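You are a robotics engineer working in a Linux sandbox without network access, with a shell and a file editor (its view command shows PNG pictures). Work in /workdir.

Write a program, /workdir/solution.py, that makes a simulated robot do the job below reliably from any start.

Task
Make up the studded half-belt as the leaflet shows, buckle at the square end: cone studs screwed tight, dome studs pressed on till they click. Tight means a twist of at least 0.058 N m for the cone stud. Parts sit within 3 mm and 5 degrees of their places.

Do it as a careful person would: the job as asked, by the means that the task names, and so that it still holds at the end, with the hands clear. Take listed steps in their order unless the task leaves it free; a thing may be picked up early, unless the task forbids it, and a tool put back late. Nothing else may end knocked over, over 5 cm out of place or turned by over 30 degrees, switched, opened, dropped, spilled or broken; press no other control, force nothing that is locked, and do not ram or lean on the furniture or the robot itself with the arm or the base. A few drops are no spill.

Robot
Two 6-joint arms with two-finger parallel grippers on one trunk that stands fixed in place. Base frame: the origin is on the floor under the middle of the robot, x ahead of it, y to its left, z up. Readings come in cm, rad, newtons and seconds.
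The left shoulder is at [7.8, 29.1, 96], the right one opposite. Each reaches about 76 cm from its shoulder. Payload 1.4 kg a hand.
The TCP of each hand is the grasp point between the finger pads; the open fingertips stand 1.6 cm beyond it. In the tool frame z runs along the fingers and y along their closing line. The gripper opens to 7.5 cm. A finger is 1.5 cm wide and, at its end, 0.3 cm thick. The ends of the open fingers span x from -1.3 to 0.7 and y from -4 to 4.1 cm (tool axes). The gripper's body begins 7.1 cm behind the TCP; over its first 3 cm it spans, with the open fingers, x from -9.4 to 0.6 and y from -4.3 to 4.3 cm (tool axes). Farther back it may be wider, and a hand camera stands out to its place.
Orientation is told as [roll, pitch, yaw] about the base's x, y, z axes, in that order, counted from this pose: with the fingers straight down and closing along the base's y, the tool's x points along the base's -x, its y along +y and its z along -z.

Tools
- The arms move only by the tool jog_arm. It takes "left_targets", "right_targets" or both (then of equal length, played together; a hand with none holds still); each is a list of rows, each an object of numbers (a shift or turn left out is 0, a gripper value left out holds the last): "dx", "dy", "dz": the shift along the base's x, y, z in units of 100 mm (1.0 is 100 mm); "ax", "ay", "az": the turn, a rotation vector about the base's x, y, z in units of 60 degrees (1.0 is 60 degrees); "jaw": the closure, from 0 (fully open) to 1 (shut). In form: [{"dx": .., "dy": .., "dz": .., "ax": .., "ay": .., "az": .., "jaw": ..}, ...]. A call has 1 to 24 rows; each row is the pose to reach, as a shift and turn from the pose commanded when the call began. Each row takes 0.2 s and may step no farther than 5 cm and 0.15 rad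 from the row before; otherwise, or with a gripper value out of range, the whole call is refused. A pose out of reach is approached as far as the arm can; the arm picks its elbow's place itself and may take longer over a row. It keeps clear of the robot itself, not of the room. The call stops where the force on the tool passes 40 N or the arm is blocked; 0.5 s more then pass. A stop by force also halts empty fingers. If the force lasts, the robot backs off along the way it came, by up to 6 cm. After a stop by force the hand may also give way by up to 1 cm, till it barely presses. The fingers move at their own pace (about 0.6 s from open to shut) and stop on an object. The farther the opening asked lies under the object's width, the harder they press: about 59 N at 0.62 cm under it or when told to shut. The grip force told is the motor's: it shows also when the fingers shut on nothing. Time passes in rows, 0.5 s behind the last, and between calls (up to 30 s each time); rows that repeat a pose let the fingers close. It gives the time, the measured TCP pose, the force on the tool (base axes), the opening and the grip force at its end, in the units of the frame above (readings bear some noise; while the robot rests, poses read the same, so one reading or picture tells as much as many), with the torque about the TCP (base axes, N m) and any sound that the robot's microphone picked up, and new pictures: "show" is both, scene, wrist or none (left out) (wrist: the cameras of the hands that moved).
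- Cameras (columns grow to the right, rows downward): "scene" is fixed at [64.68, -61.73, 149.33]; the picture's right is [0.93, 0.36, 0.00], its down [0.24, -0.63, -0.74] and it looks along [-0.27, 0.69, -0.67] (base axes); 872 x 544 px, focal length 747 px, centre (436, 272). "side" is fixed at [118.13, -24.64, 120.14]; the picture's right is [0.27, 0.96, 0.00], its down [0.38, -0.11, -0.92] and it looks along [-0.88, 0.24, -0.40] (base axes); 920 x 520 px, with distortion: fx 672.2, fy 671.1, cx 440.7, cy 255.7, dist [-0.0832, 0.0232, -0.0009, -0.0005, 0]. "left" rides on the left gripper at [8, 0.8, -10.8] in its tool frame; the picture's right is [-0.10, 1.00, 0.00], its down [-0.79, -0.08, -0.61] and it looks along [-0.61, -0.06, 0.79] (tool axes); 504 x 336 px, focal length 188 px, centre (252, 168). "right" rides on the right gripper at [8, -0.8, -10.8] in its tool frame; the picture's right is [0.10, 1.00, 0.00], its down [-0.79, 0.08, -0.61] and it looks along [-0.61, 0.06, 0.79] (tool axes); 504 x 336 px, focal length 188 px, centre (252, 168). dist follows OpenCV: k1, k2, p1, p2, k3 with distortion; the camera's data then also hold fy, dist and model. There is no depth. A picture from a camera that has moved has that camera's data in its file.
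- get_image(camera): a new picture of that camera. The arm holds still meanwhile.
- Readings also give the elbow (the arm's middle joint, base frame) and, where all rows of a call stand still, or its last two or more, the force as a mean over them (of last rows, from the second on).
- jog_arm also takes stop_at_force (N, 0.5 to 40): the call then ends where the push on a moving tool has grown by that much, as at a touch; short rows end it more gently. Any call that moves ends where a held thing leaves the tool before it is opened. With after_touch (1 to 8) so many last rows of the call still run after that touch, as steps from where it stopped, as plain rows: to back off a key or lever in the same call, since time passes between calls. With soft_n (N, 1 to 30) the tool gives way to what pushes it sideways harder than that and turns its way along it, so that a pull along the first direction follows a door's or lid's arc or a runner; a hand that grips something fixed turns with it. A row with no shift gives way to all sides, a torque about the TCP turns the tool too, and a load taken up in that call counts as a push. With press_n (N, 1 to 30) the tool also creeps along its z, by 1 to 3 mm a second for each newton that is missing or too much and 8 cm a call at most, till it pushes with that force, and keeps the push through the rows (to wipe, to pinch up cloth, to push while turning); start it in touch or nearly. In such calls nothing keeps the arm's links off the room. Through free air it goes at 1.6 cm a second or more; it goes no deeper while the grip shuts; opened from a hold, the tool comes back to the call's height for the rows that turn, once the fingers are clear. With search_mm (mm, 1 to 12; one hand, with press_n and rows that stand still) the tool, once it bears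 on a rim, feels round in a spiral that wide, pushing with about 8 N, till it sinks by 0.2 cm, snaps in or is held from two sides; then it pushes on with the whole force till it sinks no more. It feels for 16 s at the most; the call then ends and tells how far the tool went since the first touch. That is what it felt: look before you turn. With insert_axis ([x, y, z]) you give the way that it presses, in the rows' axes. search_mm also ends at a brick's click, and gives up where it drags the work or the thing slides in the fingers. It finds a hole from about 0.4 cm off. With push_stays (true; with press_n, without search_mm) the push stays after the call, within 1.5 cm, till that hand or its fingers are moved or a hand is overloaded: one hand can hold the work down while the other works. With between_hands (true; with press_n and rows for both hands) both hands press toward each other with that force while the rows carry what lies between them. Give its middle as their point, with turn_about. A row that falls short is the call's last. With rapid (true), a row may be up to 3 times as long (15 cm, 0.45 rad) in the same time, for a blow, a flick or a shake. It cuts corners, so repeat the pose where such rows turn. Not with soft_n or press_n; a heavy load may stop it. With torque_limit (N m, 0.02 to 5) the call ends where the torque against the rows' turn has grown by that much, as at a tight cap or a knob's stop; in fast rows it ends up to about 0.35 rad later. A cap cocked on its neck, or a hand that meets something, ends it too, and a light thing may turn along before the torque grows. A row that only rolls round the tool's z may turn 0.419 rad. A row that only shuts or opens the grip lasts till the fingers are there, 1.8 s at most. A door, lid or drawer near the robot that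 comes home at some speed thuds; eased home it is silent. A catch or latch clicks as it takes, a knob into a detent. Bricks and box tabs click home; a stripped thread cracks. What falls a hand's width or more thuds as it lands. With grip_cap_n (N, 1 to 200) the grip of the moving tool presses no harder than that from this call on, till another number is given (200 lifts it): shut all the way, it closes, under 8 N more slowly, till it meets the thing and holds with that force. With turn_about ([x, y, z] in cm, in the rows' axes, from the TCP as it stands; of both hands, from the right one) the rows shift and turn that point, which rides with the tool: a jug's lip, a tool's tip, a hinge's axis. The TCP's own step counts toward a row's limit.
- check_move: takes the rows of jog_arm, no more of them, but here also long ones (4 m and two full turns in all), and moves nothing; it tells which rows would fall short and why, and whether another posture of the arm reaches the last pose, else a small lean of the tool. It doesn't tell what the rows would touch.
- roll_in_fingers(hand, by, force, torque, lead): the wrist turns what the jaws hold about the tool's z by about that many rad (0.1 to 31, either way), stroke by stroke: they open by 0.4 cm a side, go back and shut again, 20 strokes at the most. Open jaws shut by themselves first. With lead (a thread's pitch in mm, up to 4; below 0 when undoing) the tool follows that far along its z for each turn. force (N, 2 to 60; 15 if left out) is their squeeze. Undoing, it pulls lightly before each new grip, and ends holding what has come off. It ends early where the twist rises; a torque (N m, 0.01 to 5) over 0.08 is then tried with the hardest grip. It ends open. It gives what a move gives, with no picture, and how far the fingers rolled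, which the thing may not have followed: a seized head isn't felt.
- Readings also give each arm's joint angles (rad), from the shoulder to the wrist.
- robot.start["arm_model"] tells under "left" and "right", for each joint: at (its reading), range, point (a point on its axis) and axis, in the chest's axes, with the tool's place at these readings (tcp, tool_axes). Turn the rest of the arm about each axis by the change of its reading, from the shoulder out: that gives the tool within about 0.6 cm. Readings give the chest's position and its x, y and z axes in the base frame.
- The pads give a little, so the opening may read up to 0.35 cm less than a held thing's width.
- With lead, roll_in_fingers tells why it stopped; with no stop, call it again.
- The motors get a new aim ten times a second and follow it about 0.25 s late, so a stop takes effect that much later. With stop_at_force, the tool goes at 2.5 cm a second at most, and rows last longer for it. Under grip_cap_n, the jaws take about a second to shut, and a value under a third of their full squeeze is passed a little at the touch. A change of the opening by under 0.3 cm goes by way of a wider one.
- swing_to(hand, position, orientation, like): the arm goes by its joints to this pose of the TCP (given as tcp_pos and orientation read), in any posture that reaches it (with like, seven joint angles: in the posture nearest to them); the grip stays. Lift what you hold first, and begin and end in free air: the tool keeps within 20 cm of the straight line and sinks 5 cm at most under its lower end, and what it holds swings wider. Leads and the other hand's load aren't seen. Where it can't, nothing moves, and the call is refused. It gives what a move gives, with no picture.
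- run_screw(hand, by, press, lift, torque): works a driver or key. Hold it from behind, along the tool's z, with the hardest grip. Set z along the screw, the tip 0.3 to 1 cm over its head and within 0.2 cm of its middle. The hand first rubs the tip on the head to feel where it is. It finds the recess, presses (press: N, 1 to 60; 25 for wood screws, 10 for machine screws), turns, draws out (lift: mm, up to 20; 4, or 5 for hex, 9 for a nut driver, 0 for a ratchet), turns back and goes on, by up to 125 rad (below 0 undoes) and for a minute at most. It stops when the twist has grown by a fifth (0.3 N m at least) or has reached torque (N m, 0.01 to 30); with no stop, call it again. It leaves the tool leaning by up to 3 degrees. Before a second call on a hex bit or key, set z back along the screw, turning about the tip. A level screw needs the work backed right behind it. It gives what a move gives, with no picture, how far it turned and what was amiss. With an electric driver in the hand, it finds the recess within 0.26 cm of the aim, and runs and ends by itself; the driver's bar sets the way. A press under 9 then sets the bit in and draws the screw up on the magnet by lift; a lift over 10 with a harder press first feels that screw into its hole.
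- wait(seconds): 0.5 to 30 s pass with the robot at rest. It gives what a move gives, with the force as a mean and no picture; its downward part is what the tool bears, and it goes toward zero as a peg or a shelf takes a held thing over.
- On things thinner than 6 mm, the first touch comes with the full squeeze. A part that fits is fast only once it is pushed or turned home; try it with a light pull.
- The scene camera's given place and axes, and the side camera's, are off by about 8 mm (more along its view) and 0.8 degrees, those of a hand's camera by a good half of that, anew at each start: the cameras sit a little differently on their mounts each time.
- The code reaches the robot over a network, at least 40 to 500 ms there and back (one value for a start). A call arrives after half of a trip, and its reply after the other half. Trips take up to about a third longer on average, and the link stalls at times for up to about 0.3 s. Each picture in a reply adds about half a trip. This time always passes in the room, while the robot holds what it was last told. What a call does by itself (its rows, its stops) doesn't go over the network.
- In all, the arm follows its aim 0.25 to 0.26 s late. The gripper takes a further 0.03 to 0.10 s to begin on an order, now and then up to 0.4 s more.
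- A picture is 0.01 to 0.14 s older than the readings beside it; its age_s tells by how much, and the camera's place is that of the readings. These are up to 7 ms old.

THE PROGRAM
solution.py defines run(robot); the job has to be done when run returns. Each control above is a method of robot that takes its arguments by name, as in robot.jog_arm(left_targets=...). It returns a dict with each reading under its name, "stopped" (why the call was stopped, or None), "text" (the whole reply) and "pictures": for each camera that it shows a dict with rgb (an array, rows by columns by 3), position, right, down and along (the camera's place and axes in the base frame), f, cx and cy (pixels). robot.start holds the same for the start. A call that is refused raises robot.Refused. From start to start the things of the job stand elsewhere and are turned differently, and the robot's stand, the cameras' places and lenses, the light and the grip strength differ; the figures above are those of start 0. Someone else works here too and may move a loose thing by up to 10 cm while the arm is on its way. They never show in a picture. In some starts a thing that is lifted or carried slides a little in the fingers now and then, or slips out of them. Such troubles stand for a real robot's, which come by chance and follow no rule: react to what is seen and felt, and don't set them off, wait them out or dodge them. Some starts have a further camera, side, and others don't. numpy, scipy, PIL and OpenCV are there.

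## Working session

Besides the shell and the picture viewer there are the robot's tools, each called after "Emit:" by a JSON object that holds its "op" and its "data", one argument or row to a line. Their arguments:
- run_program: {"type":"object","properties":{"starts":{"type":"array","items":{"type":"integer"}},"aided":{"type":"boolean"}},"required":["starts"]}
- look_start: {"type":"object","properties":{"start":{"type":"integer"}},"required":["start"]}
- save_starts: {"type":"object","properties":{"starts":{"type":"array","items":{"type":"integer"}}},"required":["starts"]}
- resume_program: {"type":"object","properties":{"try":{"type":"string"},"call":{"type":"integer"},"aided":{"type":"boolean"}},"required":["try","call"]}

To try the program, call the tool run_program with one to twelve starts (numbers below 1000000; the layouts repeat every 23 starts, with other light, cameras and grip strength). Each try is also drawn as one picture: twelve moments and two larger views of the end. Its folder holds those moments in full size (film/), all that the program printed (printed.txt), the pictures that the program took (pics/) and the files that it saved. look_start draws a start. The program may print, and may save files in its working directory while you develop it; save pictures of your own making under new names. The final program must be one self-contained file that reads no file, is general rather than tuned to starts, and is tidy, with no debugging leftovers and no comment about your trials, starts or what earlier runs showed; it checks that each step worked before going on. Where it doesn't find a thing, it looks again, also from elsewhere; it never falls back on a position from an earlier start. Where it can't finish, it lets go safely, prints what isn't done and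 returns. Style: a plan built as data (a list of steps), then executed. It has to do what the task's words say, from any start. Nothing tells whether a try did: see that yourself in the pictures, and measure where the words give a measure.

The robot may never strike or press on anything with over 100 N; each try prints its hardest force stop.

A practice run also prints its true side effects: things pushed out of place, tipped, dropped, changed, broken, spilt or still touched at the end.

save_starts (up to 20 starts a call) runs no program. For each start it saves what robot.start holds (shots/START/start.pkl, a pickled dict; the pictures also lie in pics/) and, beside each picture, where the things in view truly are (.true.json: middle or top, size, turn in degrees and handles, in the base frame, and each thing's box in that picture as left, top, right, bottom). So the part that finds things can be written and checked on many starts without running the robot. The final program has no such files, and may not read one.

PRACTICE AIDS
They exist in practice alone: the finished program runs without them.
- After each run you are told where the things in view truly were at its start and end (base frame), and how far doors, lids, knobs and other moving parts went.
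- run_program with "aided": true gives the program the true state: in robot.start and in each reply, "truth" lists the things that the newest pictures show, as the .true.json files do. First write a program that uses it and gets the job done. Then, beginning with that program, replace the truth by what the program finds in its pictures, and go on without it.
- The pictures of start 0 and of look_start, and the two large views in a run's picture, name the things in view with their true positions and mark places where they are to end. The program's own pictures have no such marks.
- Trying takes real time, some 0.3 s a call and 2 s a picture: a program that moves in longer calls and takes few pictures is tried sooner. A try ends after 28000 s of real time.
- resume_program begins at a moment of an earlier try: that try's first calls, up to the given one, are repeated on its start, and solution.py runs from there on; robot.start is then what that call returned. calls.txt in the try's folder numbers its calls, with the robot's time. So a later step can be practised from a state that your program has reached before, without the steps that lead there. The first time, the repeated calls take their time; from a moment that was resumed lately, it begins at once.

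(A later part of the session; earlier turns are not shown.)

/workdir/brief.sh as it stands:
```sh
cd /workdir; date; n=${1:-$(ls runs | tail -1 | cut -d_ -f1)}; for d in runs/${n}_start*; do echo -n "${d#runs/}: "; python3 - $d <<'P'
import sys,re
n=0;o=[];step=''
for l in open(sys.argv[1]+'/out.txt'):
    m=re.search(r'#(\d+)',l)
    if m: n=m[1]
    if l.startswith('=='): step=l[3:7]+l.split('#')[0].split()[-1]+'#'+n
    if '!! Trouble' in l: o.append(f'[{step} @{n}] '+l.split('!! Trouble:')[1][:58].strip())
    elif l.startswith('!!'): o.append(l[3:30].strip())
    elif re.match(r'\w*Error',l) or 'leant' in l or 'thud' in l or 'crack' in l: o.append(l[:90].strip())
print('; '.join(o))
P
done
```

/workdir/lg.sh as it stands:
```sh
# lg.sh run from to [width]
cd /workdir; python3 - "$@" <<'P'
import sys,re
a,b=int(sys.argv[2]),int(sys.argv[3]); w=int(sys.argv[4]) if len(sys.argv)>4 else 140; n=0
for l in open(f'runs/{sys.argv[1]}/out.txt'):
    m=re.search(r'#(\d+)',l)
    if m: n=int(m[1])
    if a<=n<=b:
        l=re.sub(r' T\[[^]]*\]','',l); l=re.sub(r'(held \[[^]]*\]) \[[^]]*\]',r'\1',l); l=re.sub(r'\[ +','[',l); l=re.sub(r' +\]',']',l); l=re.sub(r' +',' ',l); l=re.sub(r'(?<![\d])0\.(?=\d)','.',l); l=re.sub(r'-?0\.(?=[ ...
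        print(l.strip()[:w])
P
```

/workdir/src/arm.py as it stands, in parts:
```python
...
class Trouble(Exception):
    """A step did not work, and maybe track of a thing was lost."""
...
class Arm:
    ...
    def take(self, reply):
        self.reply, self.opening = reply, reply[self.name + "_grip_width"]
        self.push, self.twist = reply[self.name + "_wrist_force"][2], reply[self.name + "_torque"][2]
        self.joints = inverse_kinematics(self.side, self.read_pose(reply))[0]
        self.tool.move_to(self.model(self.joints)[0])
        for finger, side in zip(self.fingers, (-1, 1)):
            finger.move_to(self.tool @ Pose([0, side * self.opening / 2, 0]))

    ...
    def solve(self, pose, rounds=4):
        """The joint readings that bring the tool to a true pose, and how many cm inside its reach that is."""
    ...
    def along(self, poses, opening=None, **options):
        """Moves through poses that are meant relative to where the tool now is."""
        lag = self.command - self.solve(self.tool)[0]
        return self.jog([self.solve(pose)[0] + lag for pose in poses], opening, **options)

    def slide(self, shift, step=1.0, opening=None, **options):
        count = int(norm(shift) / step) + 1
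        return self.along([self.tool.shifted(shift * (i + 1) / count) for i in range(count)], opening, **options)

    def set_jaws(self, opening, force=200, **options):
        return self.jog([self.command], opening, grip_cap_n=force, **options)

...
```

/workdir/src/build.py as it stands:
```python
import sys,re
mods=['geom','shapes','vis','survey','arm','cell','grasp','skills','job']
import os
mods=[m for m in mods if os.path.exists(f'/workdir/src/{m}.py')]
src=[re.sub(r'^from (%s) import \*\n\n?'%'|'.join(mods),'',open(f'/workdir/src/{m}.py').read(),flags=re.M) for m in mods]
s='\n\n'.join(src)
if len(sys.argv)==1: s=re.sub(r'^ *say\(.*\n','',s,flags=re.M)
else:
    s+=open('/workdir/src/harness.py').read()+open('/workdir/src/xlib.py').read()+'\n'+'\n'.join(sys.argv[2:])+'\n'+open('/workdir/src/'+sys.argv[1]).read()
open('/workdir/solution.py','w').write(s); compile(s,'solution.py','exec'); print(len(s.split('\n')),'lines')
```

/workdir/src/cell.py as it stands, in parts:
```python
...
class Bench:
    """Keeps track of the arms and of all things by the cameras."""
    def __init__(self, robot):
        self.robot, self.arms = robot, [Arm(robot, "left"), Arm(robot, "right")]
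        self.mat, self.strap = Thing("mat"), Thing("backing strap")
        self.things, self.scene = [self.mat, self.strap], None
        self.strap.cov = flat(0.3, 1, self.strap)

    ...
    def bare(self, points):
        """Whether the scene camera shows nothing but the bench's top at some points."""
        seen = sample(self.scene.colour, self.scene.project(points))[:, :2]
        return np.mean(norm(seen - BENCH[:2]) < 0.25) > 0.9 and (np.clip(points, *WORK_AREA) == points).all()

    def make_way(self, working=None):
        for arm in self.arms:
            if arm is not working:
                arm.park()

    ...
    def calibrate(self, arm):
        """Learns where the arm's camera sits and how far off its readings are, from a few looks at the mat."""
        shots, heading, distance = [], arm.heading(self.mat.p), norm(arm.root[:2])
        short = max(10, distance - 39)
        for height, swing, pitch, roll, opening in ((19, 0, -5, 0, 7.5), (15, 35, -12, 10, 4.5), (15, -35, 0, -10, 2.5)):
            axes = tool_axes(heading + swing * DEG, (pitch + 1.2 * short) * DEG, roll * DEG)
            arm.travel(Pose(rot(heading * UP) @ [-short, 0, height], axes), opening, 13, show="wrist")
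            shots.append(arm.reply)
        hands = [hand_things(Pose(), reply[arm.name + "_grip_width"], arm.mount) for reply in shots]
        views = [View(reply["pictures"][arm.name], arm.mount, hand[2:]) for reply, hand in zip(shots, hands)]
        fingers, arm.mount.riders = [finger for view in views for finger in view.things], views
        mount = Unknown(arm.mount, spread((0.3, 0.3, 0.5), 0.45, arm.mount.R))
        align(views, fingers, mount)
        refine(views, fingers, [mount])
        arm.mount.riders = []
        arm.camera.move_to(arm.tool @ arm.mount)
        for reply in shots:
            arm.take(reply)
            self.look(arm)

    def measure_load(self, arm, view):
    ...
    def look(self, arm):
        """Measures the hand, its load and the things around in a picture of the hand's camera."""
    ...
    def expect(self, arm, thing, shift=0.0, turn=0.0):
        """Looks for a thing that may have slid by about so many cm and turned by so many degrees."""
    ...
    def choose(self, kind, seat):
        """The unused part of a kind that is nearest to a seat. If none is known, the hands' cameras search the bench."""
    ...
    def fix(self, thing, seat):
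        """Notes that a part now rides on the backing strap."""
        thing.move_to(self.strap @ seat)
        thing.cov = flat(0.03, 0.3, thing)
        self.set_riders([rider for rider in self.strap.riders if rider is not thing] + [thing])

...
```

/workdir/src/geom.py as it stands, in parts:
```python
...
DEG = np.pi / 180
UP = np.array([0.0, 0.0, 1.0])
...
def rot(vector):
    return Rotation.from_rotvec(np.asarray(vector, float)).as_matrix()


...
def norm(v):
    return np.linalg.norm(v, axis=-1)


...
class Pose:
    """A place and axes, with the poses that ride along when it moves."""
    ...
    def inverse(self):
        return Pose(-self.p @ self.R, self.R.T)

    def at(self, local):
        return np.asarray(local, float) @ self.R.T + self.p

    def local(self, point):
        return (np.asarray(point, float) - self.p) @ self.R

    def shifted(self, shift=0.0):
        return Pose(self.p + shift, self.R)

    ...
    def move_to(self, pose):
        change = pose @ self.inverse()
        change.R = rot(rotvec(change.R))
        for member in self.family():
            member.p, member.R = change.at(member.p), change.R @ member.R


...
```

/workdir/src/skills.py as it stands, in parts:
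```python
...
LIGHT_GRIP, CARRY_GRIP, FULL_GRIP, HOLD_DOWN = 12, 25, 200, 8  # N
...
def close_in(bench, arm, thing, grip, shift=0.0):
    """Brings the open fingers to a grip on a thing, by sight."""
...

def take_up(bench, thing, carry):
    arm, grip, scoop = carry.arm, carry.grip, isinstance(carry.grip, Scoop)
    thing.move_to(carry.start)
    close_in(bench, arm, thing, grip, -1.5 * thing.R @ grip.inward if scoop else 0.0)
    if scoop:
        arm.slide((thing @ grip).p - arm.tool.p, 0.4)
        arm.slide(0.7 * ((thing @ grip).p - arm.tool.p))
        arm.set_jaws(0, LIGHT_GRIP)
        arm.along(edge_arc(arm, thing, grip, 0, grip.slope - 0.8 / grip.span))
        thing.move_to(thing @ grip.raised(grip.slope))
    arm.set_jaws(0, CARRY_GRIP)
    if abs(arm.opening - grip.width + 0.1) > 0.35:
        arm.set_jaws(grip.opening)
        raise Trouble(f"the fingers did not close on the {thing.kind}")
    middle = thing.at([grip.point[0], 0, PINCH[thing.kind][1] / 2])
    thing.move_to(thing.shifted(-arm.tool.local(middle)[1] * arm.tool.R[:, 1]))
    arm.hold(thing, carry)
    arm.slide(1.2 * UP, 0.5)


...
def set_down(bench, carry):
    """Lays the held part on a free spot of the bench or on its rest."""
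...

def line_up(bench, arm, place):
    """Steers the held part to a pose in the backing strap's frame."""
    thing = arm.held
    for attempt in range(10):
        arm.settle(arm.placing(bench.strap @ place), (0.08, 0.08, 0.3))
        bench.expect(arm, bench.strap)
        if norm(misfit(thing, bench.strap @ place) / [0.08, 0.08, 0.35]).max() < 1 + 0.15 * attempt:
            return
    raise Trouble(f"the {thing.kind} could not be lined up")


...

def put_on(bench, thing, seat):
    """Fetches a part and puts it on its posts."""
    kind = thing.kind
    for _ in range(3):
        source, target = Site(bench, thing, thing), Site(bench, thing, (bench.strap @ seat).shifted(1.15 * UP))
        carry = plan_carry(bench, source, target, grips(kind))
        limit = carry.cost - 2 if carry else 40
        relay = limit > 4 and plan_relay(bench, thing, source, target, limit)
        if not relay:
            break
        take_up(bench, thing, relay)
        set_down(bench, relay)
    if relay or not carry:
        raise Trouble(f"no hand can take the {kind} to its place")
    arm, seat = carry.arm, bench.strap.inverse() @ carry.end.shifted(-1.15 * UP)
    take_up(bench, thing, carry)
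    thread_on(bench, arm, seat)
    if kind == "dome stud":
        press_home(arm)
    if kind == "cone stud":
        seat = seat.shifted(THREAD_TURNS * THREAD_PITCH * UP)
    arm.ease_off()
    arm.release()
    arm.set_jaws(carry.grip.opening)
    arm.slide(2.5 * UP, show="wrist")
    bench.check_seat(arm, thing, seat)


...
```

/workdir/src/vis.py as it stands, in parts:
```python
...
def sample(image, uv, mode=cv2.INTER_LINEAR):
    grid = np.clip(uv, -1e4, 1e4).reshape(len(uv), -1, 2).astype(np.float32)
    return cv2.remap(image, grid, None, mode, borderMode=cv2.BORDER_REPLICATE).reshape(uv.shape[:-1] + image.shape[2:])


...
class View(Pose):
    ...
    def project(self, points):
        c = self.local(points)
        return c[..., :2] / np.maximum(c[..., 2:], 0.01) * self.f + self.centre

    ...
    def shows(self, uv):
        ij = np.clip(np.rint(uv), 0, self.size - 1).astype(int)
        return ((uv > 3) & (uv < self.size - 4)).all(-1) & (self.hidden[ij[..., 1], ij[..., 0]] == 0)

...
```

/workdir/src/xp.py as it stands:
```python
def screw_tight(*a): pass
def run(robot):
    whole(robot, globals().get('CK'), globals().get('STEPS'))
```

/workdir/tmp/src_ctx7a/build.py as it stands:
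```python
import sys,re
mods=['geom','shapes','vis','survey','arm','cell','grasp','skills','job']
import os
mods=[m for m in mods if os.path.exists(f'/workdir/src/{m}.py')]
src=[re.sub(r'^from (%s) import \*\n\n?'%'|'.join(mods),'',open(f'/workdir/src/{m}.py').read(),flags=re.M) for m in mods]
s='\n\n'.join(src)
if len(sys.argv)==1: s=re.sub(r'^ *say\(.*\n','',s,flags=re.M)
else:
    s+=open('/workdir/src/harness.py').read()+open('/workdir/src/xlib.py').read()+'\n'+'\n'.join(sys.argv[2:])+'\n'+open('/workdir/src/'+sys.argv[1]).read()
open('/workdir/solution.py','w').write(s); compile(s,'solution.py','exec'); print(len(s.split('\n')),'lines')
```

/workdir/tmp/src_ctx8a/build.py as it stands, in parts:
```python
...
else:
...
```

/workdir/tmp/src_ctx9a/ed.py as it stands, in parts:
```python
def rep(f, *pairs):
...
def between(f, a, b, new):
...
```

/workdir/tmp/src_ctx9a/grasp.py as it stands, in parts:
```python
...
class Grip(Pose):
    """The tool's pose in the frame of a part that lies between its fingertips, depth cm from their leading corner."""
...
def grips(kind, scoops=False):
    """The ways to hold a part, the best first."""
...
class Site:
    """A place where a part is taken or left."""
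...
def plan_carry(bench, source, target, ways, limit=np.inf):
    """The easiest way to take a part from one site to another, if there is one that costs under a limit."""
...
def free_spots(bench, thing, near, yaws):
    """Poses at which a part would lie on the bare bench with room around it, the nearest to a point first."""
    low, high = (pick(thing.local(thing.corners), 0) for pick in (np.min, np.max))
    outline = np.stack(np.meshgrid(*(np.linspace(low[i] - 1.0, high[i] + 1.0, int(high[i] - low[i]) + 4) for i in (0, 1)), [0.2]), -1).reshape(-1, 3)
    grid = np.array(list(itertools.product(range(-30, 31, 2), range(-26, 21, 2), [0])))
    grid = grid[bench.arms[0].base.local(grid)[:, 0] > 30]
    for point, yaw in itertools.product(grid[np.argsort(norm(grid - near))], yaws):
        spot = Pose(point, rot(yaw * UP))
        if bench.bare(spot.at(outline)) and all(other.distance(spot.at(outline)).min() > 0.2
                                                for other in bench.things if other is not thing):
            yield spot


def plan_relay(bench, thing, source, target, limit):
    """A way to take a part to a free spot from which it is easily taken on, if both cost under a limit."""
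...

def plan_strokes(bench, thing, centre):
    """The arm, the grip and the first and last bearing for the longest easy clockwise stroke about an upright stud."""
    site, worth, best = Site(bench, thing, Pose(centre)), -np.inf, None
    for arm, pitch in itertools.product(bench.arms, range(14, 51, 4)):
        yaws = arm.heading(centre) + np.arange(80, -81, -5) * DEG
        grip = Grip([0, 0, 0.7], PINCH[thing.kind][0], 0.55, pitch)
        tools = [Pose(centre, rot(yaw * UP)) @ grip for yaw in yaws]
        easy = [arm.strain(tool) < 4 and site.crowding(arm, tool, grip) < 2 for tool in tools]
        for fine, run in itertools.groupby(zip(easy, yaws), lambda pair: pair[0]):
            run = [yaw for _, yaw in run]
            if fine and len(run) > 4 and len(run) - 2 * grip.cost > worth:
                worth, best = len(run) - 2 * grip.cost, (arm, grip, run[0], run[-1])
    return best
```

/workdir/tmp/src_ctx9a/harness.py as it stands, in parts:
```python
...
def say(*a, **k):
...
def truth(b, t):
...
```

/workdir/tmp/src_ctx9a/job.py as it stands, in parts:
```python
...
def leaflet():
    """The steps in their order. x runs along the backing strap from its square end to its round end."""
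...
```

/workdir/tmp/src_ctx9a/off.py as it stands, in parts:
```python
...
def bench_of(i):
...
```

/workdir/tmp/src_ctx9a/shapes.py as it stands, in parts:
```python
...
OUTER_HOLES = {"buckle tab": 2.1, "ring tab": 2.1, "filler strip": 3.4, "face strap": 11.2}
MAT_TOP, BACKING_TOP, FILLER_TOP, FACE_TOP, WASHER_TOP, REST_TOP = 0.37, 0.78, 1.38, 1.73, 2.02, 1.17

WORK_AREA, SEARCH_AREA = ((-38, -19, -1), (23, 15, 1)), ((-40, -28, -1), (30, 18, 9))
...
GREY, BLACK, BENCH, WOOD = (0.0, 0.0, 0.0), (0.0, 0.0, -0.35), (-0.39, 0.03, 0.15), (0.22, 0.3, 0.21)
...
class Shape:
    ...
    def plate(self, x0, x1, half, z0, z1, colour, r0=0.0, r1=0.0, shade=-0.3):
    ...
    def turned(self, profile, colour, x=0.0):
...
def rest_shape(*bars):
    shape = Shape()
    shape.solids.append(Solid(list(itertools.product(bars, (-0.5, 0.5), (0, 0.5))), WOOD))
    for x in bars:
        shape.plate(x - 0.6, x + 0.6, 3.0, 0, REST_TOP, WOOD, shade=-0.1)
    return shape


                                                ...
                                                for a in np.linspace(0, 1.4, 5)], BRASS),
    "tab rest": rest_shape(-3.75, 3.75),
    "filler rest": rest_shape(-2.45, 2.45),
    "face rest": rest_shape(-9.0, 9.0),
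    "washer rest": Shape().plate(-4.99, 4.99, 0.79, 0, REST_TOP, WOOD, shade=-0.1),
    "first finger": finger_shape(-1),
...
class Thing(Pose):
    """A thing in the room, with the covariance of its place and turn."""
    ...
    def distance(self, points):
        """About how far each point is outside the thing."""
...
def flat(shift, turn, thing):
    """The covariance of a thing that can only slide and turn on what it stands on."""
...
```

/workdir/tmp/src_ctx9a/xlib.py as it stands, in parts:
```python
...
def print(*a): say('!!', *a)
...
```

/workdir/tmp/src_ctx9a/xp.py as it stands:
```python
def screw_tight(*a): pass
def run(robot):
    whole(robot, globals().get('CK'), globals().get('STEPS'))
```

```bash
cd /workdir/src; export OPENBLAS_NUM_THREADS=1; cp -r /workdir/src /workdir/tmp/src_ctx10a; cat ed.py; python - <<'E'
from ed import *
rep('cell.py','''        self.things, self.scene = [self.mat, self.strap], None
''','''        self.things, self.scene, self.overviews, self.first_poses = [self.mat, self.strap], None, [], {}
''','''        """Whether the scene camera shows nothing but the bench's top at some points."""
        seen = sample(self.scene.colour, self.scene.project(points))[:, :2]
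        return np.mean(norm(seen - BENCH[:2]) < 0.25) > 0.9 and (np.clip(points, *WORK_AREA) == points).all()
''','''        """Whether the bench's top has been seen at some points."""
        seen = np.zeros(len(points), bool)
        for view in [self.scene] + self.overviews:
            uv = view.project(points)
            seen |= view.shows(uv) & (norm(sample(view.colour, uv)[:, :2] - BENCH[:2]) < 0.25)
        return seen.mean() > 0.9
''','''            arm.take(reply)
            self.look(arm)
''','''            arm.take(reply)
            self.overviews.append(self.look(arm))
''')
rep('grasp.py','''        spot = Pose(point, rot(yaw * UP))
        if bench.bare(spot.at(outline)) and all(other.distance(spot.at(outline)).min() > 0.2
                                                for other in bench.things if other is not thing):
            yield spot
''','''        spot = Pose(point, rot(yaw * UP))
        points = spot.at(outline)
        if (np.clip(points, *WORK_AREA) == points).all() and bench.room(points, thing) > 0.2 and bench.bare(points):
            yield spot
''','''def plan_strokes(''','''def plan_pull(bench, rest, bar, first):
    """A way to pull a rest toward the robot by the end of a bar, as far as there is room and it stays near its first pose."""
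    side = np.sign(rest.local(bench.arms[0].base.p)[1])
    end = rest.at([(bar + x, side * BAR_END, 0.2) for x in (-0.6, 0.6)])
    shifts = np.outer(np.arange(0.7, 3.6 + BAR_END - abs(first.local(end)[0, 1]), 0.2), side * rest.R[:, 1])
    shifts = list(itertools.takewhile(lambda shift: bench.room(end + shift, rest) > 0.25, shifts))
    ways = [Grip([bar, side * (BAR_END + 0.1), REST_TOP], 1.2, 0.85, pitch, roll, -90 * side, (roll / 8) ** 2)
            for pitch, roll in itertools.product(range(26, 51, 4), (-8, 0, 8))]
    return shifts and plan_carry(bench, Site(bench, rest, rest), Site(bench, rest, rest.shifted(shifts[-1])), ways)


def plan_strokes(''')
rep('cell.py','''    def make_way(''','''    def room(self, points, thing):
        """How near some points come to anything but a thing."""
        return min(other.distance(points).min() for other in self.things if other is not thing)

    def make_way(''')
rep('shapes.py','''shape.plate(x - 0.6, x + 0.6, 3.0, 0,''','''shape.plate(x - 0.6, x + 0.6, BAR_END, 0,''',
'''    "tab rest": rest_shape(-3.75, 3.75),
    "filler rest": rest_shape(-2.45, 2.45),
    "face rest": rest_shape(-9.0, 9.0),
''','''    **{kind: rest_shape(-bar, bar) for kind, bar in BARS.items()},
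''','''MAT_TOP, BACKING_TOP, FILLER_TOP, FACE_TOP, WASHER_TOP, REST_TOP =''','''BARS, BAR_END = {"tab rest": 3.75, "filler rest": 2.45, "face rest": 9.0}, 3.0
MAT_TOP, BACKING_TOP, FILLER_TOP, FACE_TOP, WASHER_TOP, REST_TOP =''')
rep('skills.py','''    arm.set_jaws(0, CARRY_GRIP)
    if abs(arm.opening - grip.width + 0.1) > 0.35:
        arm.set_jaws(grip.opening)
        raise Trouble(f"the fingers did not close on the {thing.kind}")
    middle =''','''    close_on(arm, thing, grip, CARRY_GRIP)
    middle =''','''def take_up(''','''def close_on(arm, thing, grip, force):
    arm.set_jaws(0, force)
    if abs(arm.opening - grip.width + 0.1) > 0.35:
        arm.set_jaws(grip.opening)
        raise Trouble(f"the fingers did not close on the {thing.kind}")


def take_up(''','''def line_up(''','''def draw_near(bench, thing):
    """Pulls the rest that a part lies on a little toward the robot, bar by bar; tells whether it could."""
    rests, pulled = [rest for rest in bench.things if rest.kind in BARS and norm(rest.p - thing.p) < 3], False
    for rest, side in itertools.product(rests, (-1, 1)):
        pull = plan_pull(bench, rest, side * BARS[rest.kind], bench.first_poses.setdefault(thing.kind, rest.shifted()))
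        if pull:
            say('  pull', pull.arm.name, pull.cost, pull.end.p - pull.start.p, 180 - pull.grip.tilt / DEG)
            arm, shift, pulled = pull.arm, pull.end.p - pull.start.p, True
            close_in(bench, arm, rest, pull.grip)
            close_on(arm, rest, pull.grip, LIGHT_GRIP)
            arm.slide(shift, 0.3)
            arm.set_jaws(pull.grip.opening)
            arm.slide(3 * UP + 0.5 * shift / norm(shift), show="wrist")
            pivot = rest.at([-2 * side * BARS[rest.kind], 0, 0])
            lever = rest.at([side * BARS[rest.kind], 0, 0]) - pivot
            for moved in (rest, thing):
                moved.move_to(moved.turned(np.cross(lever, shift) / norm(lever) ** 2, pivot))
                moved.cov = flat(0.7, 5, moved)
            bench.expect(arm, thing)
            say('   pulled', thing.p, thing.yaw / DEG, thing.match, rest.p, rest.yaw / DEG, rest.match, truth(bench, thing))
    return pulled


def line_up(''','''def put_on(bench, thing, seat):
    """Fetches a part and puts it on its posts."""
    kind = thing.kind
    for _ in range(3):
        source, target = Site(bench, thing, thing), Site(bench, thing, (bench.strap @ seat).shifted(1.15 * UP))
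        carry = plan_carry(bench, source, target, grips(kind))
        limit = carry.cost - 2 if carry else 40
        relay = limit > 4 and plan_relay(bench, thing, source, target, limit)
        if not relay:
            break
        take_up(bench, thing, relay)
        set_down(bench, relay)
    if relay or not carry:
        raise Trouble(f"no hand can take the {kind} to its place")
    arm, seat =''','''def make_reachable(bench, thing, seat):
    """Moves a part, if need be, till a hand can take it straight to its seat; gives the way to do that."""
    for _ in range(4):
        source, target = Site(bench, thing, thing), Site(bench, thing, (bench.strap @ seat).shifted(1.15 * UP))
        carry = plan_carry(bench, source, target, grips(thing.kind))
        limit = carry.cost - 2 if carry else 60
        if relay := limit > 4 and plan_relay(bench, thing, source, target, limit):
            take_up(bench, thing, relay)
            set_down(bench, relay)
        elif (carry and carry.arm.solve(carry.start @ carry.grip)[1] > 0.45) or not draw_near(bench, thing):
            return carry
    return None


def put_on(bench, thing, seat):
    """Fetches a part and puts it on its posts."""
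    kind, carry = thing.kind, make_reachable(bench, thing, seat)
    if not carry:
        raise Trouble(f"no hand can take the {kind} to its place")
    arm, seat =''')
E
cat > t17.py <<'E'
from off import *
from job import leaflet
o,w=[float(x) for x in sys.argv[1].split(',')]
Bench.bare=lambda s,p:True
for i in map(int,sys.argv[3:]):
    b=bench_of(i); s=f'{i} {o,w}:'; t=time.time()
    for a in b.arms:
        C=a.errors_cov; a.errors=C[3]/C[3,3]*o*DEG+C[4]/C[4,4]*w*DEG; a.take(a.reply)
    for step in leaflet()[:int(sys.argv[2])]:
        seat=Pose([step.x,0,step.z],rot(step.yaw*UP)); thing=b.choose(step.part,seat)
        for k in range(2):
            source, target = Site(b, thing, thing), Site(b, thing, (b.strap @ seat).shifted(1.15 * UP))
            c = plan_carry(b, source, target, grips(thing.kind)); limit = c.cost - 2 if c else 60
            r = limit > 4 and plan_relay(b, thing, source, target, limit)
            s+=f' {c.arm.name[0]}{c.cost:.0f}' if c else ' X'
            if r: s+=f'({type(r.grip).__name__[0]}{r.arm.name[0]}{r.cost:.0f}@{r.end.p[0]:.0f},{r.end.p[1]:.0f},{r.end.yaw/DEG:.0f})'
            if r or c and c.arm.solve(c.start@c.grip)[1]>0.45 or k: break
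            for rest in [x for x in b.things if x.kind in BARS and norm(x.p-thing.p)<3]:
                P=[plan_pull(b,rest,sd*BARS[rest.kind],rest.shifted()) for sd in (-1,1)]
                s+='['+','.join(f'{p.arm.name[0]}{p.cost:.0f}:{norm(p.end.p-p.start.p):.1f}' if p else '-' for p in P)+']'
                sh=sum((p.end.p-p.start.p)/2 for p in P if p)
                for m in (rest,thing): m.move_to(m.shifted(sh))
        b.fix(thing,seat)
        if step.screwed:
            p=plan_strokes(b,thing,thing.p+0.15*UP); s+='/%d'%((p[2]-p[3])/DEG) if p else '/X'
    print(s,'%.0fs'%(time.time()-t),flush=True)
E
python t17.py -4,2 4 3 5 12 13 17 18 > ../tmp/a.txt & python t17.py -4,-2 4 1 6 7 13 17 18 20 21; wait; cat ../tmp/a.txt
```

```text
def rep(f, *pairs):
    p = '/workdir/src/' + f; s = open(p).read()
    for a, b in zip(pairs[::2], pairs[1::2]):
        assert s.count(a) == 1, (f, s.count(a), a[:70])
        s = s.replace(a, b)
    open(p, 'w').write(s)
def between(f, a, b, new):
    p = '/workdir/src/' + f; s = open(p).read()
    assert s.count(a) == 1, (f, s.count(a), a)
    i = s.index(a); j = s.index(b, i + 1) if b else len(s)
    open(p, 'w').write(s[:i] + new + s[j:])
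1 (-4.0, -2.0): l0 X(Sr18@-26,-2,90) r9 l2 42s
6 (-4.0, -2.0): l0 X(Sl12@-28,2,-45) l12(Gr4@-26,-2,-90) l1 53s
7 (-4.0, -2.0): l0 X(Sl16@-28,-2,-45) l2 l0 19s
13 (-4.0, -2.0): l0 X(Sr20@-26,0,90) r7 l1 30s
17 (-4.0, -2.0): l0 X(Sr22@-24,8,45) r9 l2 34s
18 (-4.0, -2.0): l0 X[-,-] X r9 l2 47s
20 (-4.0, -2.0): l0 X(Sl12@-22,10,0) r7 l1 33s
21 (-4.0, -2.0): l0 l18(Sl9@-28,-4,-45) X(Gr5@-26,-2,-90) l1 50s
3 (-4.0, 2.0): l1 X(Sr9@-28,-4,45) r1 X[l1:3.5,l3:2.5] l8 58s
5 (-4.0, 2.0): l1 X(Sr7@-26,-12,90) r1 X[l2:3.5,l3:1.5] l11 43s
12 (-4.0, 2.0): l1 r7 r1 l13[l1:3.5,l2:1.7] X 33s
13 (-4.0, 2.0): l0 X(Sr19@-26,0,90) r6 l1 22s
17 (-4.0, 2.0): l0 X(Sr17@-28,2,90) r7 l2 31s
18 (-4.0, 2.0): l0 X[-,-] X r7 l2 41s
```

```bash
cd /workdir/src; export OPENBLAS_NUM_THREADS=1; python - <<'E'
from ed import *
between('grasp.py','def plan_pull(','def plan_strokes(','''def plan_pull(bench, thing, target, limit):
    """A way to swing the rest under a part toward the robot by the end of a bar, if that and the carry cost under a limit."""
    best, rests = None, [rest for rest in bench.things if rest.kind in BARS and norm(rest.p - thing.p) < 3]
    for rest, end, angle in itertools.product(rests, (-1, 1), (7 * DEG, 10 * DEG, 14 * DEG)):
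        bar, near = end * BARS[rest.kind], np.sign(rest.local(bench.arms[0].base.p)[1])
        swung = rest.turned(near * end * angle * UP, rest.at([-bar, 0, 0]))
        moved, first = Thing(thing.kind, swung @ rest.inverse() @ thing), bench.first_poses.setdefault(thing.kind, rest.shifted())
        skin = np.vstack([swung.at(rest.shape.skin()), moved.at(thing.shape.skin())])
        if norm(swung.p - first.p) < 4 and abs(np.sin(swung.yaw - first.yaw)) < 0.35 and bench.room(skin, rest, thing) > 0.3:
            ways = [Grip([bar, near * (BAR_END + 0.1), REST_TOP], 1.2, 0.85, pitch, 0, -90 * near) for pitch in range(26, 51, 4)]
            pull = plan_carry(bench, Site(bench, rest, rest), Site(bench, rest, swung), ways, limit - 10 * angle)
            onward = pull and plan_carry(bench, Site(bench, thing, moved), target, grips(thing.kind), limit - 10 * angle - pull.cost)
            if onward:
                limit, best = pull.cost + onward.cost + 10 * angle, (rest, pull)
    return best


''')
rep('cell.py','''    def room(self, points, thing):
        """How near some points come to anything but a thing."""
        return min(other.distance(points).min() for other in self.things if other is not thing)
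''','''    def room(self, points, *ignored):
        """How near some points come to anything."""
        return min(thing.distance(points).min() for thing in self.things if thing not in ignored)
''')
between('skills.py','def draw_near(','def line_up(','''def draw_near(bench, thing, rest, pull):
    """Slides a rest over the bench, with the part that lies on it."""
    arm, lying = pull.arm, rest.inverse() @ thing
    close_in(bench, arm, rest, pull.grip)
    close_on(arm, rest, pull.grip, LIGHT_GRIP)
    change = pull.end @ pull.grip - pull.start @ pull.grip
    arm.along([arm.tool.moved(share * change, arm.tool.p) for share in np.linspace(0.1, 1, 10)])
    arm.set_jaws(pull.grip.opening)
    rest.move_to(pull.end.shifted((arm.tool.p - (pull.end @ pull.grip).p) * [1, 1, 0]))
    thing.move_to(rest @ lying)
    rest.cov = flat(0.5, 3, rest)
    arm.slide(3 * UP + 0.1 * change[:3], show="wrist")
    bench.expect(arm, thing, 0.5, 3)
    say('   pulled', pull.end.p, pull.end.yaw / DEG, thing.p, thing.yaw / DEG, thing.match, rest.p, rest.yaw / DEG, rest.match, truth(bench, thing))


''')
between('skills.py','''        elif (carry and carry.arm''','''def put_on(''','''        elif pull := limit > 7 and plan_pull(bench, thing, target, limit + 2):
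            draw_near(bench, thing, *pull)
        else:
            return carry
    return None


''')
s=open('t17.py').read()
i=s.index("            if r or c and"); j=s.index("        b.fix(thing,seat)")
s=s[:i]+'''            p=not r and limit>7 and plan_pull(b,thing,target,limit+2)
            if not p: break
            rest,p=p; s+=f'[{p.arm.name[0]}{p.cost:.0f}:{(p.end-p.start)[5]/DEG:.0f} pitch{180-p.grip.tilt/DEG:.0f}]'
            thing.move_to(p.end@rest.inverse()@thing); rest.move_to(p.end)
'''+s[j:]
open('t17.py','w').write(s)
E
python t17.py -5,2 4 3 5 12 16 > ../tmp/a.txt & python t17.py -1,0.5 4 3 5 7 20 22; wait; cat ../tmp/a.txt
```

```text
3 (-1.0, 0.5): l1 r10[r0:-14 pitch26] r5 r1 l11[l1:10 pitch26] l4 71s
5 (-1.0, 0.5): l1 X(Sr7@-26,-12,90) r1 l13[l1:10 pitch30] l4 44s
7 (-1.0, 0.5): l0 l15 l2 l0 20s
20 (-1.0, 0.5): l0 l14(Sr9@-22,10,180) r4 l1 23s
22 (-1.0, 0.5): l0 l8 l4 l0 13s
3 (-5.0, 2.0): l1 X(Sr9@-28,-4,45) r1 X[l1:10 pitch30] l8 79s
5 (-5.0, 2.0): l1 X(Sr8@-20,-10,180) r1 X[l1:10 pitch30] l8 59s
12 (-5.0, 2.0): l1 r8 r1 X[l1:14 pitch26] l4 31s
16 (-5.0, 2.0): l0 r4 r1 r7 8s
```

```bash
cd /workdir/src; python build.py xp.py "STEPS=[0,1,2,3]"
```

```text
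1974 lines
```

Emit:
{"op": "run_program", "data": {
  "starts": [256,266,279,281],
  "aided": true
}}

```text
start 256: the program ran to its end; ended at 279 s after 93 calls; force stops 0; side effects: none; picture: runs/054_start256/film.png
truly, at the start (base frame, cm): buckle tab middle [36.9, 17.9, 75.5], turned -91.0 degrees; ring tab middle [41.2, -22.5, 75.5], turned 90.0 degrees; filler strip middle [64.5, -15.9, 75.5], turned -87.0 degrees; face strap middle [62.9, 10.6, 75.4], turned -93.0 degrees; rosette washer middle [43.5, -2.9, 75.3], turned -97.0 degrees; rosette washer middle [42.9, -8.5, 75.3], turned -97.0 degrees; cone stud middle [37.6, 4.1, 75.0], turned -137.0 degrees; cone stud middle [33.9, -12.2, 75.0], turned 58.0 degrees; cone stud middle [35.5, -15.6, 75.0], turned -58.0 degrees; cone stud middle [34.1, 1.6, 75.0], turned 23.0 degrees; dome stud middle [41.7, 6.3, 74.6], turned 159.0 degrees; dome stud middle [38.6, -6.2, 74.6], turned -92.0 degrees; dome stud middle [42.3, -14.3, 74.6], turned -112.0 degrees; strap rest middle [36.9, 17.8, 74.6], turned -91.0 degrees; strap rest middle [41.2, -22.4, 74.6], turned -90.0 degrees; washer rest middle [43.2, -5.7, 74.6], turned -97.0 degrees
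truly, at the end (base frame, cm): buckle tab middle [51.4, 7.5, 75.1], turned -90.0 degrees; ring tab middle [51.5, -14.0, 75.1], turned 90.0 degrees; filler strip middle [51.6, -3.5, 75.1], turned -90.0 degrees; face strap middle [51.5, -3.5, 75.6], turned -90.0 degrees; rosette washer middle [43.5, -2.9, 75.3], turned -97.0 degrees; rosette washer middle [42.9, -8.5, 75.3], turned -97.0 degrees; cone stud middle [37.6, 4.1, 75.0], turned -137.0 degrees; cone stud middle [33.9, -12.2, 75.0], turned 58.0 degrees; cone stud middle [35.5, -15.6, 75.0], turned -58.0 degrees; cone stud middle [34.1, 1.6, 75.0], turned 23.0 degrees; dome stud middle [41.7, 6.3, 74.6], turned 159.0 degrees; dome stud middle [38.6, -6.2, 74.6], turned -92.0 degrees; dome stud middle [42.3, -14.3, 74.6], turned -112.0 degrees; brown box right lid wing middle [39.2, 46.8, 74.1], turned to 0.0 degrees (shut 90.0, open 0.0); brown box right back ear middle [38.2, 55.9, 74.1], turned to 0.0 degrees (shut 90.0, open 0.0); strap rest middle [41.2, -22.4, 74.6], turned -90.0 degrees
truly, parts that move: brown box right lid wing turns from 90 (shut) to 0 (open) degrees: 0 at the start, 0 to 0 on the way, 0 at the end; brown box right back ear turns from 90 (shut) to 0 (open) degrees: 0 at the start, 0 to 0 on the way, 0 at the end; brown box lid flap turns from 90 (shut) to 0 (open) degrees: 0 at the start, 0 to 0 on the way, 0 at the end

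start 266: the program ran to its end; ended at 273 s after 113 calls; force stops 0; side effects: none; picture: runs/054_start266/film.png
truly, at the start (base frame, cm): buckle tab middle [32.6, 5.3, 75.5], turned -58.0 degrees; ring tab middle [54.9, -22.0, 75.5], turned 140.0 degrees; filler strip middle [74.1, -7.3, 75.5], turned -28.0 degrees; face strap middle [56.2, 12.4, 75.4], turned -51.0 degrees; rosette washer middle [45.5, -6.9, 75.3], turned -37.0 degrees; rosette washer middle [49.9, -10.3, 75.3], turned -37.0 degrees; cone stud middle [25.4, 1.5, 75.0], turned 84.0 degrees; cone stud middle [35.2, -6.1, 75.0], turned 11.0 degrees; cone stud middle [37.7, -12.8, 75.0], turned -90.0 degrees; cone stud middle [51.5, -27.6, 75.0], turned -18.0 degrees; dome stud middle [39.7, -5.5, 74.6], turned -16.0 degrees; dome stud middle [41.4, -10.9, 74.6], turned -20.0 degrees; dome stud middle [49.2, -15.7, 74.6], turned -56.0 degrees; washer rest middle [47.7, -8.6, 74.6], turned -37.0 degrees; strap rest middle [32.7, 5.2, 74.6], turned -58.0 degrees; strap rest middle [54.8, -22.0, 74.6], turned -40.0 degrees
truly, at the end (base frame, cm): buckle tab middle [45.2, 6.4, 75.1], turned -45.0 degrees; ring tab middle [60.5, -8.7, 75.1], turned 135.0 degrees; filler strip middle [53.0, -1.4, 75.1], turned -45.0 degrees; face strap middle [53.0, -1.4, 75.6], turned -45.0 degrees; rosette washer middle [45.5, -6.9, 75.3], turned -37.0 degrees; rosette washer middle [49.9, -10.3, 75.3], turned -37.0 degrees; cone stud middle [25.4, 1.5, 75.0], turned 84.0 degrees; cone stud middle [35.2, -6.1, 75.0], turned 11.0 degrees; cone stud middle [37.7, -12.8, 75.0], turned -90.0 degrees; cone stud middle [51.5, -27.6, 75.0], turned -18.0 degrees; dome stud middle [39.7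, -5.5, 74.6], turned -16.0 degrees; dome stud middle [41.4, -10.9, 74.6], turned -20.0 degrees; dome stud middle [49.2, -15.7, 74.6], turned -56.0 degrees; brown box left lid wing middle [23.4, 40.0, 74.1], turned to 0.0 degrees (shut 90.0, open 0.0); brown box left back ear middle [17.6, 47.2, 74.1], turned to 0.0 degrees (shut 90.0, open 0.0); brown box lid middle [15.9, 32.9, 74.1], turned to 0.0 degrees (shut 90.0, open 0.0)
truly, parts that move: brown box left lid wing turns from 90 (shut) to 0 (open) degrees: 0 at the start, 0 to 0 on the way, 0 at the end; brown box left back ear turns from 90 (shut) to 0 (open) degrees: 0 at the start, 0 to 0 on the way, 0 at the end; brown box lid turns from 90 (shut) to 0 (open) degrees: 0 at the start, 0 to 0 on the way, 0 at the end; brown box lid flap turns from 90 (shut) to 0 (open) degrees: 0 at the start, 0 to 0 on the way, 0 at the end

start 279: the program ran to its end; ended at 304 s after 100 calls; force stops 0; side effects: none; picture: runs/054_start279/film.png
truly, at the start (base frame, cm): buckle tab middle [36.9, 17.9, 75.5], turned -91.0 degrees; ring tab middle [41.2, -22.5, 75.5], turned 90.0 degrees; filler strip middle [64.5, -15.9, 75.5], turned -87.0 degrees; face strap middle [62.9, 10.6, 75.4], turned -93.0 degrees; rosette washer middle [43.5, -2.9, 75.3], turned -97.0 degrees; rosette washer middle [42.9, -8.5, 75.3], turned -97.0 degrees; cone stud middle [37.6, 4.1, 75.0], turned -137.0 degrees; cone stud middle [33.9, -12.2, 75.0], turned 58.0 degrees; cone stud middle [35.5, -15.6, 75.0], turned -58.0 degrees; cone stud middle [34.1, 1.6, 75.0], turned 23.0 degrees; dome stud middle [41.7, 6.3, 74.6], turned 159.0 degrees; dome stud middle [38.6, -6.2, 74.6], turned -92.0 degrees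; dome stud middle [42.3, -14.3, 74.6], turned -112.0 degrees; strap rest middle [36.9, 17.8, 74.6], turned -91.0 degrees; strap rest middle [41.2, -22.4, 74.6], turned -90.0 degrees; washer rest middle [43.2, -5.7, 74.6], turned -97.0 degrees
truly, at the end (base frame, cm): buckle tab middle [51.4, 7.5, 75.1], turned -90.0 degrees; ring tab middle [51.4, -14.0, 75.1], turned 90.0 degrees; filler strip middle [51.4, -3.6, 75.1], turned -90.0 degrees; face strap middle [51.3, -3.6, 75.6], turned -90.0 degrees; rosette washer middle [43.5, -2.9, 75.3], turned -97.0 degrees; rosette washer middle [42.9, -8.5, 75.3], turned -97.0 degrees; cone stud middle [37.6, 4.1, 75.0], turned -137.0 degrees; cone stud middle [33.9, -12.2, 75.0], turned 58.0 degrees; cone stud middle [35.5, -15.6, 75.0], turned -58.0 degrees; cone stud middle [34.1, 1.6, 75.0], turned 23.0 degrees; dome stud middle [41.7, 6.3, 74.6], turned 159.0 degrees; dome stud middle [38.6, -6.2, 74.6], turned -92.0 degrees; dome stud middle [42.3, -14.3, 74.6], turned -112.0 degrees; strap rest middle [41.2, -22.4, 74.6], turned -90.0 degrees; brown box lid flap middle [49.5, 38.7, 74.1], turned to 0.0 degrees (shut 90.0, open 0.0); brown box lid middle [49.5, 47.0, 74.1], turned to 0.0 degrees (shut 90.0, open 0.0)
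truly, parts that move: brown box right lid wing turns from 90 (shut) to 0 (open) degrees: 0 at the start, 0 to 0 on the way, 0 at the end; brown box right back ear turns from 90 (shut) to 0 (open) degrees: 0 at the start, 0 to 0 on the way, 0 at the end; brown box lid flap turns from 90 (shut) to 0 (open) degrees: 0 at the start, 0 to 0 on the way, 0 at the end; brown box lid turns from 90 (shut) to 0 (open) degrees: 0 at the start, 0 to 0 on the way, 0 at the end

start 281: the program ran to its end; ended at 292 s after 100 calls; force stops 0; side effects: none; picture: runs/054_start281/film.png
truly, at the start (base frame, cm): buckle tab middle [34.8, 14.2, 75.5], turned -96.0 degrees; ring tab middle [40.7, -22.4, 75.5], turned 96.0 degrees; filler strip middle [65.9, -21.7, 75.5], turned -75.0 degrees; face strap middle [62.3, 9.2, 75.4], turned -96.0 degrees; rosette washer middle [43.2, -0.7, 75.3], turned -90.0 degrees; rosette washer middle [43.2, -6.3, 75.3], turned -90.0 degrees; cone stud middle [36.5, -0.1, 75.0], turned -96.0 degrees; cone stud middle [32.4, 4.2, 75.0], turned 3.0 degrees; cone stud middle [35.4, -3.5, 75.0], turned -76.0 degrees; cone stud middle [34.2, -17.3, 75.0], turned 6.0 degrees; dome stud middle [43.0, 8.4, 74.6], turned 14.0 degrees; dome stud middle [37.7, 4.2, 74.6], turned 31.0 degrees; dome stud middle [43.5, -12.1, 74.6], turned -38.0 degrees; strap rest middle [34.8, 14.0, 74.6], turned -96.0 degrees; washer rest middle [43.2, -3.5, 74.6], turned -90.0 degrees; strap rest middle [40.7, -22.3, 74.6], turned -84.0 degrees
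truly, at the end (base frame, cm): buckle tab middle [51.4, 7.4, 75.1], turned -90.0 degrees; ring tab middle [51.3, -14.0, 75.1], turned 90.0 degrees; filler strip middle [51.3, -3.6, 75.1], turned 89.0 degrees; face strap middle [51.3, -3.6, 75.6], turned -90.0 degrees; rosette washer middle [43.2, -0.7, 75.3], turned -90.0 degrees; rosette washer middle [43.2, -6.3, 75.3], turned -90.0 degrees; cone stud middle [36.5, -0.1, 75.0], turned -96.0 degrees; cone stud middle [32.4, 4.2, 75.0], turned 3.0 degrees; cone stud middle [35.4, -3.5, 75.0], turned -76.0 degrees; cone stud middle [34.2, -17.3, 75.0], turned 6.0 degrees; dome stud middle [43.0, 8.4, 74.6], turned 14.0 degrees; dome stud middle [37.7, 4.2, 74.6], turned 31.0 degrees; dome stud middle [43.5, -12.1, 74.6], turned -38.0 degrees; brown box right lid wing middle [39.2, 46.8, 74.1], turned to 0.0 degrees (shut 90.0, open 0.0); brown box right back ear middle [38.2, 55.9, 74.1], turned to 0.0 degrees (shut 90.0, open 0.0); brown box lid flap middle [49.5, 38.7, 74.1], turned to 0.0 degrees (shut 90.0, open 0.0)
truly, parts that move: brown box right lid wing turns from 90 (shut) to 0 (open) degrees: 0 at the start, 0 to 0 on the way, 0 at the end; brown box right back ear turns from 90 (shut) to 0 (open) degrees: 0 at the start, 0 to 0 on the way, 0 at the end; brown box lid flap turns from 90 (shut) to 0 (open) degrees: 0 at the start, 0 to 0 on the way, 0 at the end
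```

```bash
cd /workdir; sh brief.sh; grep -E "pulled|take " runs/054*/out.txt | cut -c6-200
```

```text
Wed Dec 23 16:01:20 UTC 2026
054_start256: The half-belt is made up.
054_start266: The half-belt is made up.
054_start279: The half-belt is made up.
054_start281: The half-belt is made up.
054_start256/out.txt:  take Grip left cost 0.9 pitch 22 roll 0 at [-1.2  0.   0.6] from [-19.51 -14.59   1.17] to [-9.1   0.04  1.93] spare 6.8 2.3
054_start256/out.txt:  take Grip right cost 7.9 pitch 26 roll -18 at [0.  0.  0.6] from [12.34 13.01  1.17] to [-0.01 -0.    1.93] spare 1.5 9.8
054_start256/out.txt:  take Grip right cost 0.6 pitch 6 roll 0 at [-0.7  0.   0.6] from [ 17.68 -10.24   1.17] to [9.12 0.04 1.93] spare 7.7 3.5
054_start256/out.txt:   pulled [-14.1    9.86   0.  ] -173.18 [-14.07  10.34   1.17] -173.97 0.76 [-14.06  10.27   0.  ] -173.46 0.82 [true-est [-0.07 -0.03  0.05] foot 1.2 tilt 0 yaw -84.0]
054_start256/out.txt:  take Grip left cost 6.0 pitch 38 roll 14 at [0.   0.   0.35] from [-14.07  10.34   1.17] to [0.01 0.01 2.53] spare 2.0 6.4
054_start266/out.txt:  take Grip left cost 0.0 pitch 10 roll 0 at [-1.2  0.   0.6] from [-17.3  -10.11   1.17] to [-9.1  -0.02  1.93] spare 10.1 6.5
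054_start266/out.txt:  take Scoop left cost 12.6 pitch 20 roll -60 at [-4.38 -0.4   0.95] from [19.07 10.65  1.17] to [-28.   0.   0.] spare 1.0 4.0
054_start266/out.txt:  take Grip left cost 2.9 pitch 26 roll 0 at [0.  0.  0.6] from [-27.32  -0.41   0.  ] to [0.01 0.01 1.93] spare 6.6 3.3
054_start266/out.txt:  take Grip right cost 5.7 pitch 34 roll 14 at [-0.7  0.   0.6] from [ 14.59 -13.42   1.17] to [ 9.06 -0.02  1.93] spare 10.6 1.9
054_start266/out.txt:  take Grip left cost 0.5 pitch 26 roll 0 at [0.   0.   0.35] from [-7.54 12.05  1.17] to [-0.03  0.05  2.53] spare 5.8 3.2
054_start279/out.txt:  take Grip left cost 0.9 pitch 22 roll 0 at [-1.2  0.   0.6] from [-19.44 -14.58   1.17] to [-9.07  0.05  1.93] spare 6.8 2.2
054_start279/out.txt:  take Grip right cost 8.7 pitch 30 roll -18 at [0.  0.  0.6] from [12.34 12.98  1.17] to [ 0.06 -0.01  1.93] spare 1.3 9.6
054_start279/out.txt:  take Grip right cost 0.6 pitch 6 roll 0 at [-0.7  0.   0.6] from [ 17.7  -10.2    1.17] to [9.18 0.02 1.93] spare 7.7 3.1
054_start279/out.txt:   pulled [-14.09   9.84   0.  ] -173.16 [-14.05  10.39   1.17] -174.09 0.77 [-14.08  10.43   0.  ] -174.5 0.82 [true-est [-0.09 -0.08  0.05] foot 1.2 tilt 0 yaw -84.0]
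054_start279/out.txt:  take Grip left cost 6.2 pitch 38 roll 14 at [0.   0.   0.35] from [-14.05  10.39   1.17] to [ 0.06 -0.07  2.53] spare 1.8 6.1
054_start281/out.txt:  take Grip left cost 0.6 pitch 14 roll 0 at [-1.2  0.   0.6] from [-15.79 -16.87   1.17] to [-9.1   0.02  1.93] spare 7.9 2.5
054_start281/out.txt:   pulled [18.41 13.82 -0.  ] 28.98 [18.2  13.85  1.17] 28.72 0.96 [18.31 13.84 -0.  ] 27.74 0.79 [true-est [-0.   -0.05  0.03] foot 1.2 tilt 0 yaw -61.0]
054_start281/out.txt:  take Grip right cost 6.2 pitch 46 roll 11 at [0.  0.  0.6] from [18.2  13.85  1.17] to [ 0.02 -0.01  1.93] spare 1.7 3.0
054_start281/out.txt:  take Grip right cost 0.6 pitch 6 roll 0 at [-0.7  0.   0.6] from [ 17.53 -10.9    1.17] to [ 9.09 -0.    1.93] spare 6.6 3.8
054_start281/out.txt:  take Grip left cost 8.4 pitch 38 roll 14 at [0.   0.   0.35] from [-12.69  10.81   1.17] to [ 0.06 -0.19  2.53] spare 1.1 8.1
```

```bash
cd /workdir; sh lg.sh 053_start259 305 322 170; echo; sh lg.sh 053_start260 300 310 170; echo; sh lg.sh 053_start271 52 70 170
```

```text
#308 l [.02 -.02 .01] .1 M.76
back [.08 .04 .09] fwd [.23 -.08 -.13] 4.37 1.28 4.2 [.11 .34] -.14
back [.04 .07 -.08] fwd [.02 .01 -.43] 4.07 1.26 1.4 [.11 .34] -.14
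back [.04 .01 .09] fwd [.09 -.03 -.12] 3.76 1.28 2.7 [.11 .34] -.14
#314 left hand out of reach, approached as far as the arm can: row 1 (row 1: the arm can't take that pose from this
!! Trouble: the left arm fell short of a pose
== cone stud 7.0 #318 t=None real=1345
#320 l [0 .02 .02] .4 M.83
#321 l [-.03 -.03 .02] .2 M.91
examined [np.float64(1.0), np.float64(.26)] [7. .21 2.09] .0 [[.05 .01 .01] foot 2.0 tilt 0 yaw -76.0]
strokes left 105.0 pitch 46.0
#322 l [-.01 -.04 -.02] .2 M.90

#304 l [.03 -.01 .02] .1 M.80
back [-.03 -.14 .07] fwd [.01 .03 -.26] 1.93 1.26 1.9 [.14 1.18] 2.88
#306 left hand out of reach, approached as far as the arm can: row 1 (row 1: the arm can't take that pose from this
!! Trouble: the left arm fell short of a pose
== cone stud 7.0 #310 t=None real=1347

#55 r [-.09 .01 -.1] .2 M.84
take Grip left cost 3.5 pitch 38 roll 0 at [0 0 .6] from [-28.72 3.61 0] to [.03 -.02 1.93] spare 4.4 3.3
#57 l [-.18 -.05 -.06] .2 M.79
#59 l [0 -.06 .05] .2 M.72
#61 l [-.02 .04 .05] .2 M.74
#62 stopped in row 1 (left hand): the force on the tool passed its limit at 40 N (the readings are from after the
!! Trouble: stopped in row 1 (left hand): the force on the tool passed its limit at 40 N (the readings are from after the stop); the commanded pose is now the measured on
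== filler strip .0 #67 t=None real=264
#68 l [.19 0 .04] .4 M.79
#69 l [.08 .05 .03] .3 M.83
examined [np.float64(.91)] [-28.66 3.45 .02] .42 [[-.04 .05 -.02] foot .0 tilt 0 yaw -1.0]
take Grip left cost 5.8 pitch 46 roll 0 at [0 0 .6] from [-28.66 3.45 0] to [-.04 -.06 1.93] spare 3.3 6.5
#70 l [-.07 -.09 -.18] .3 M.74
```

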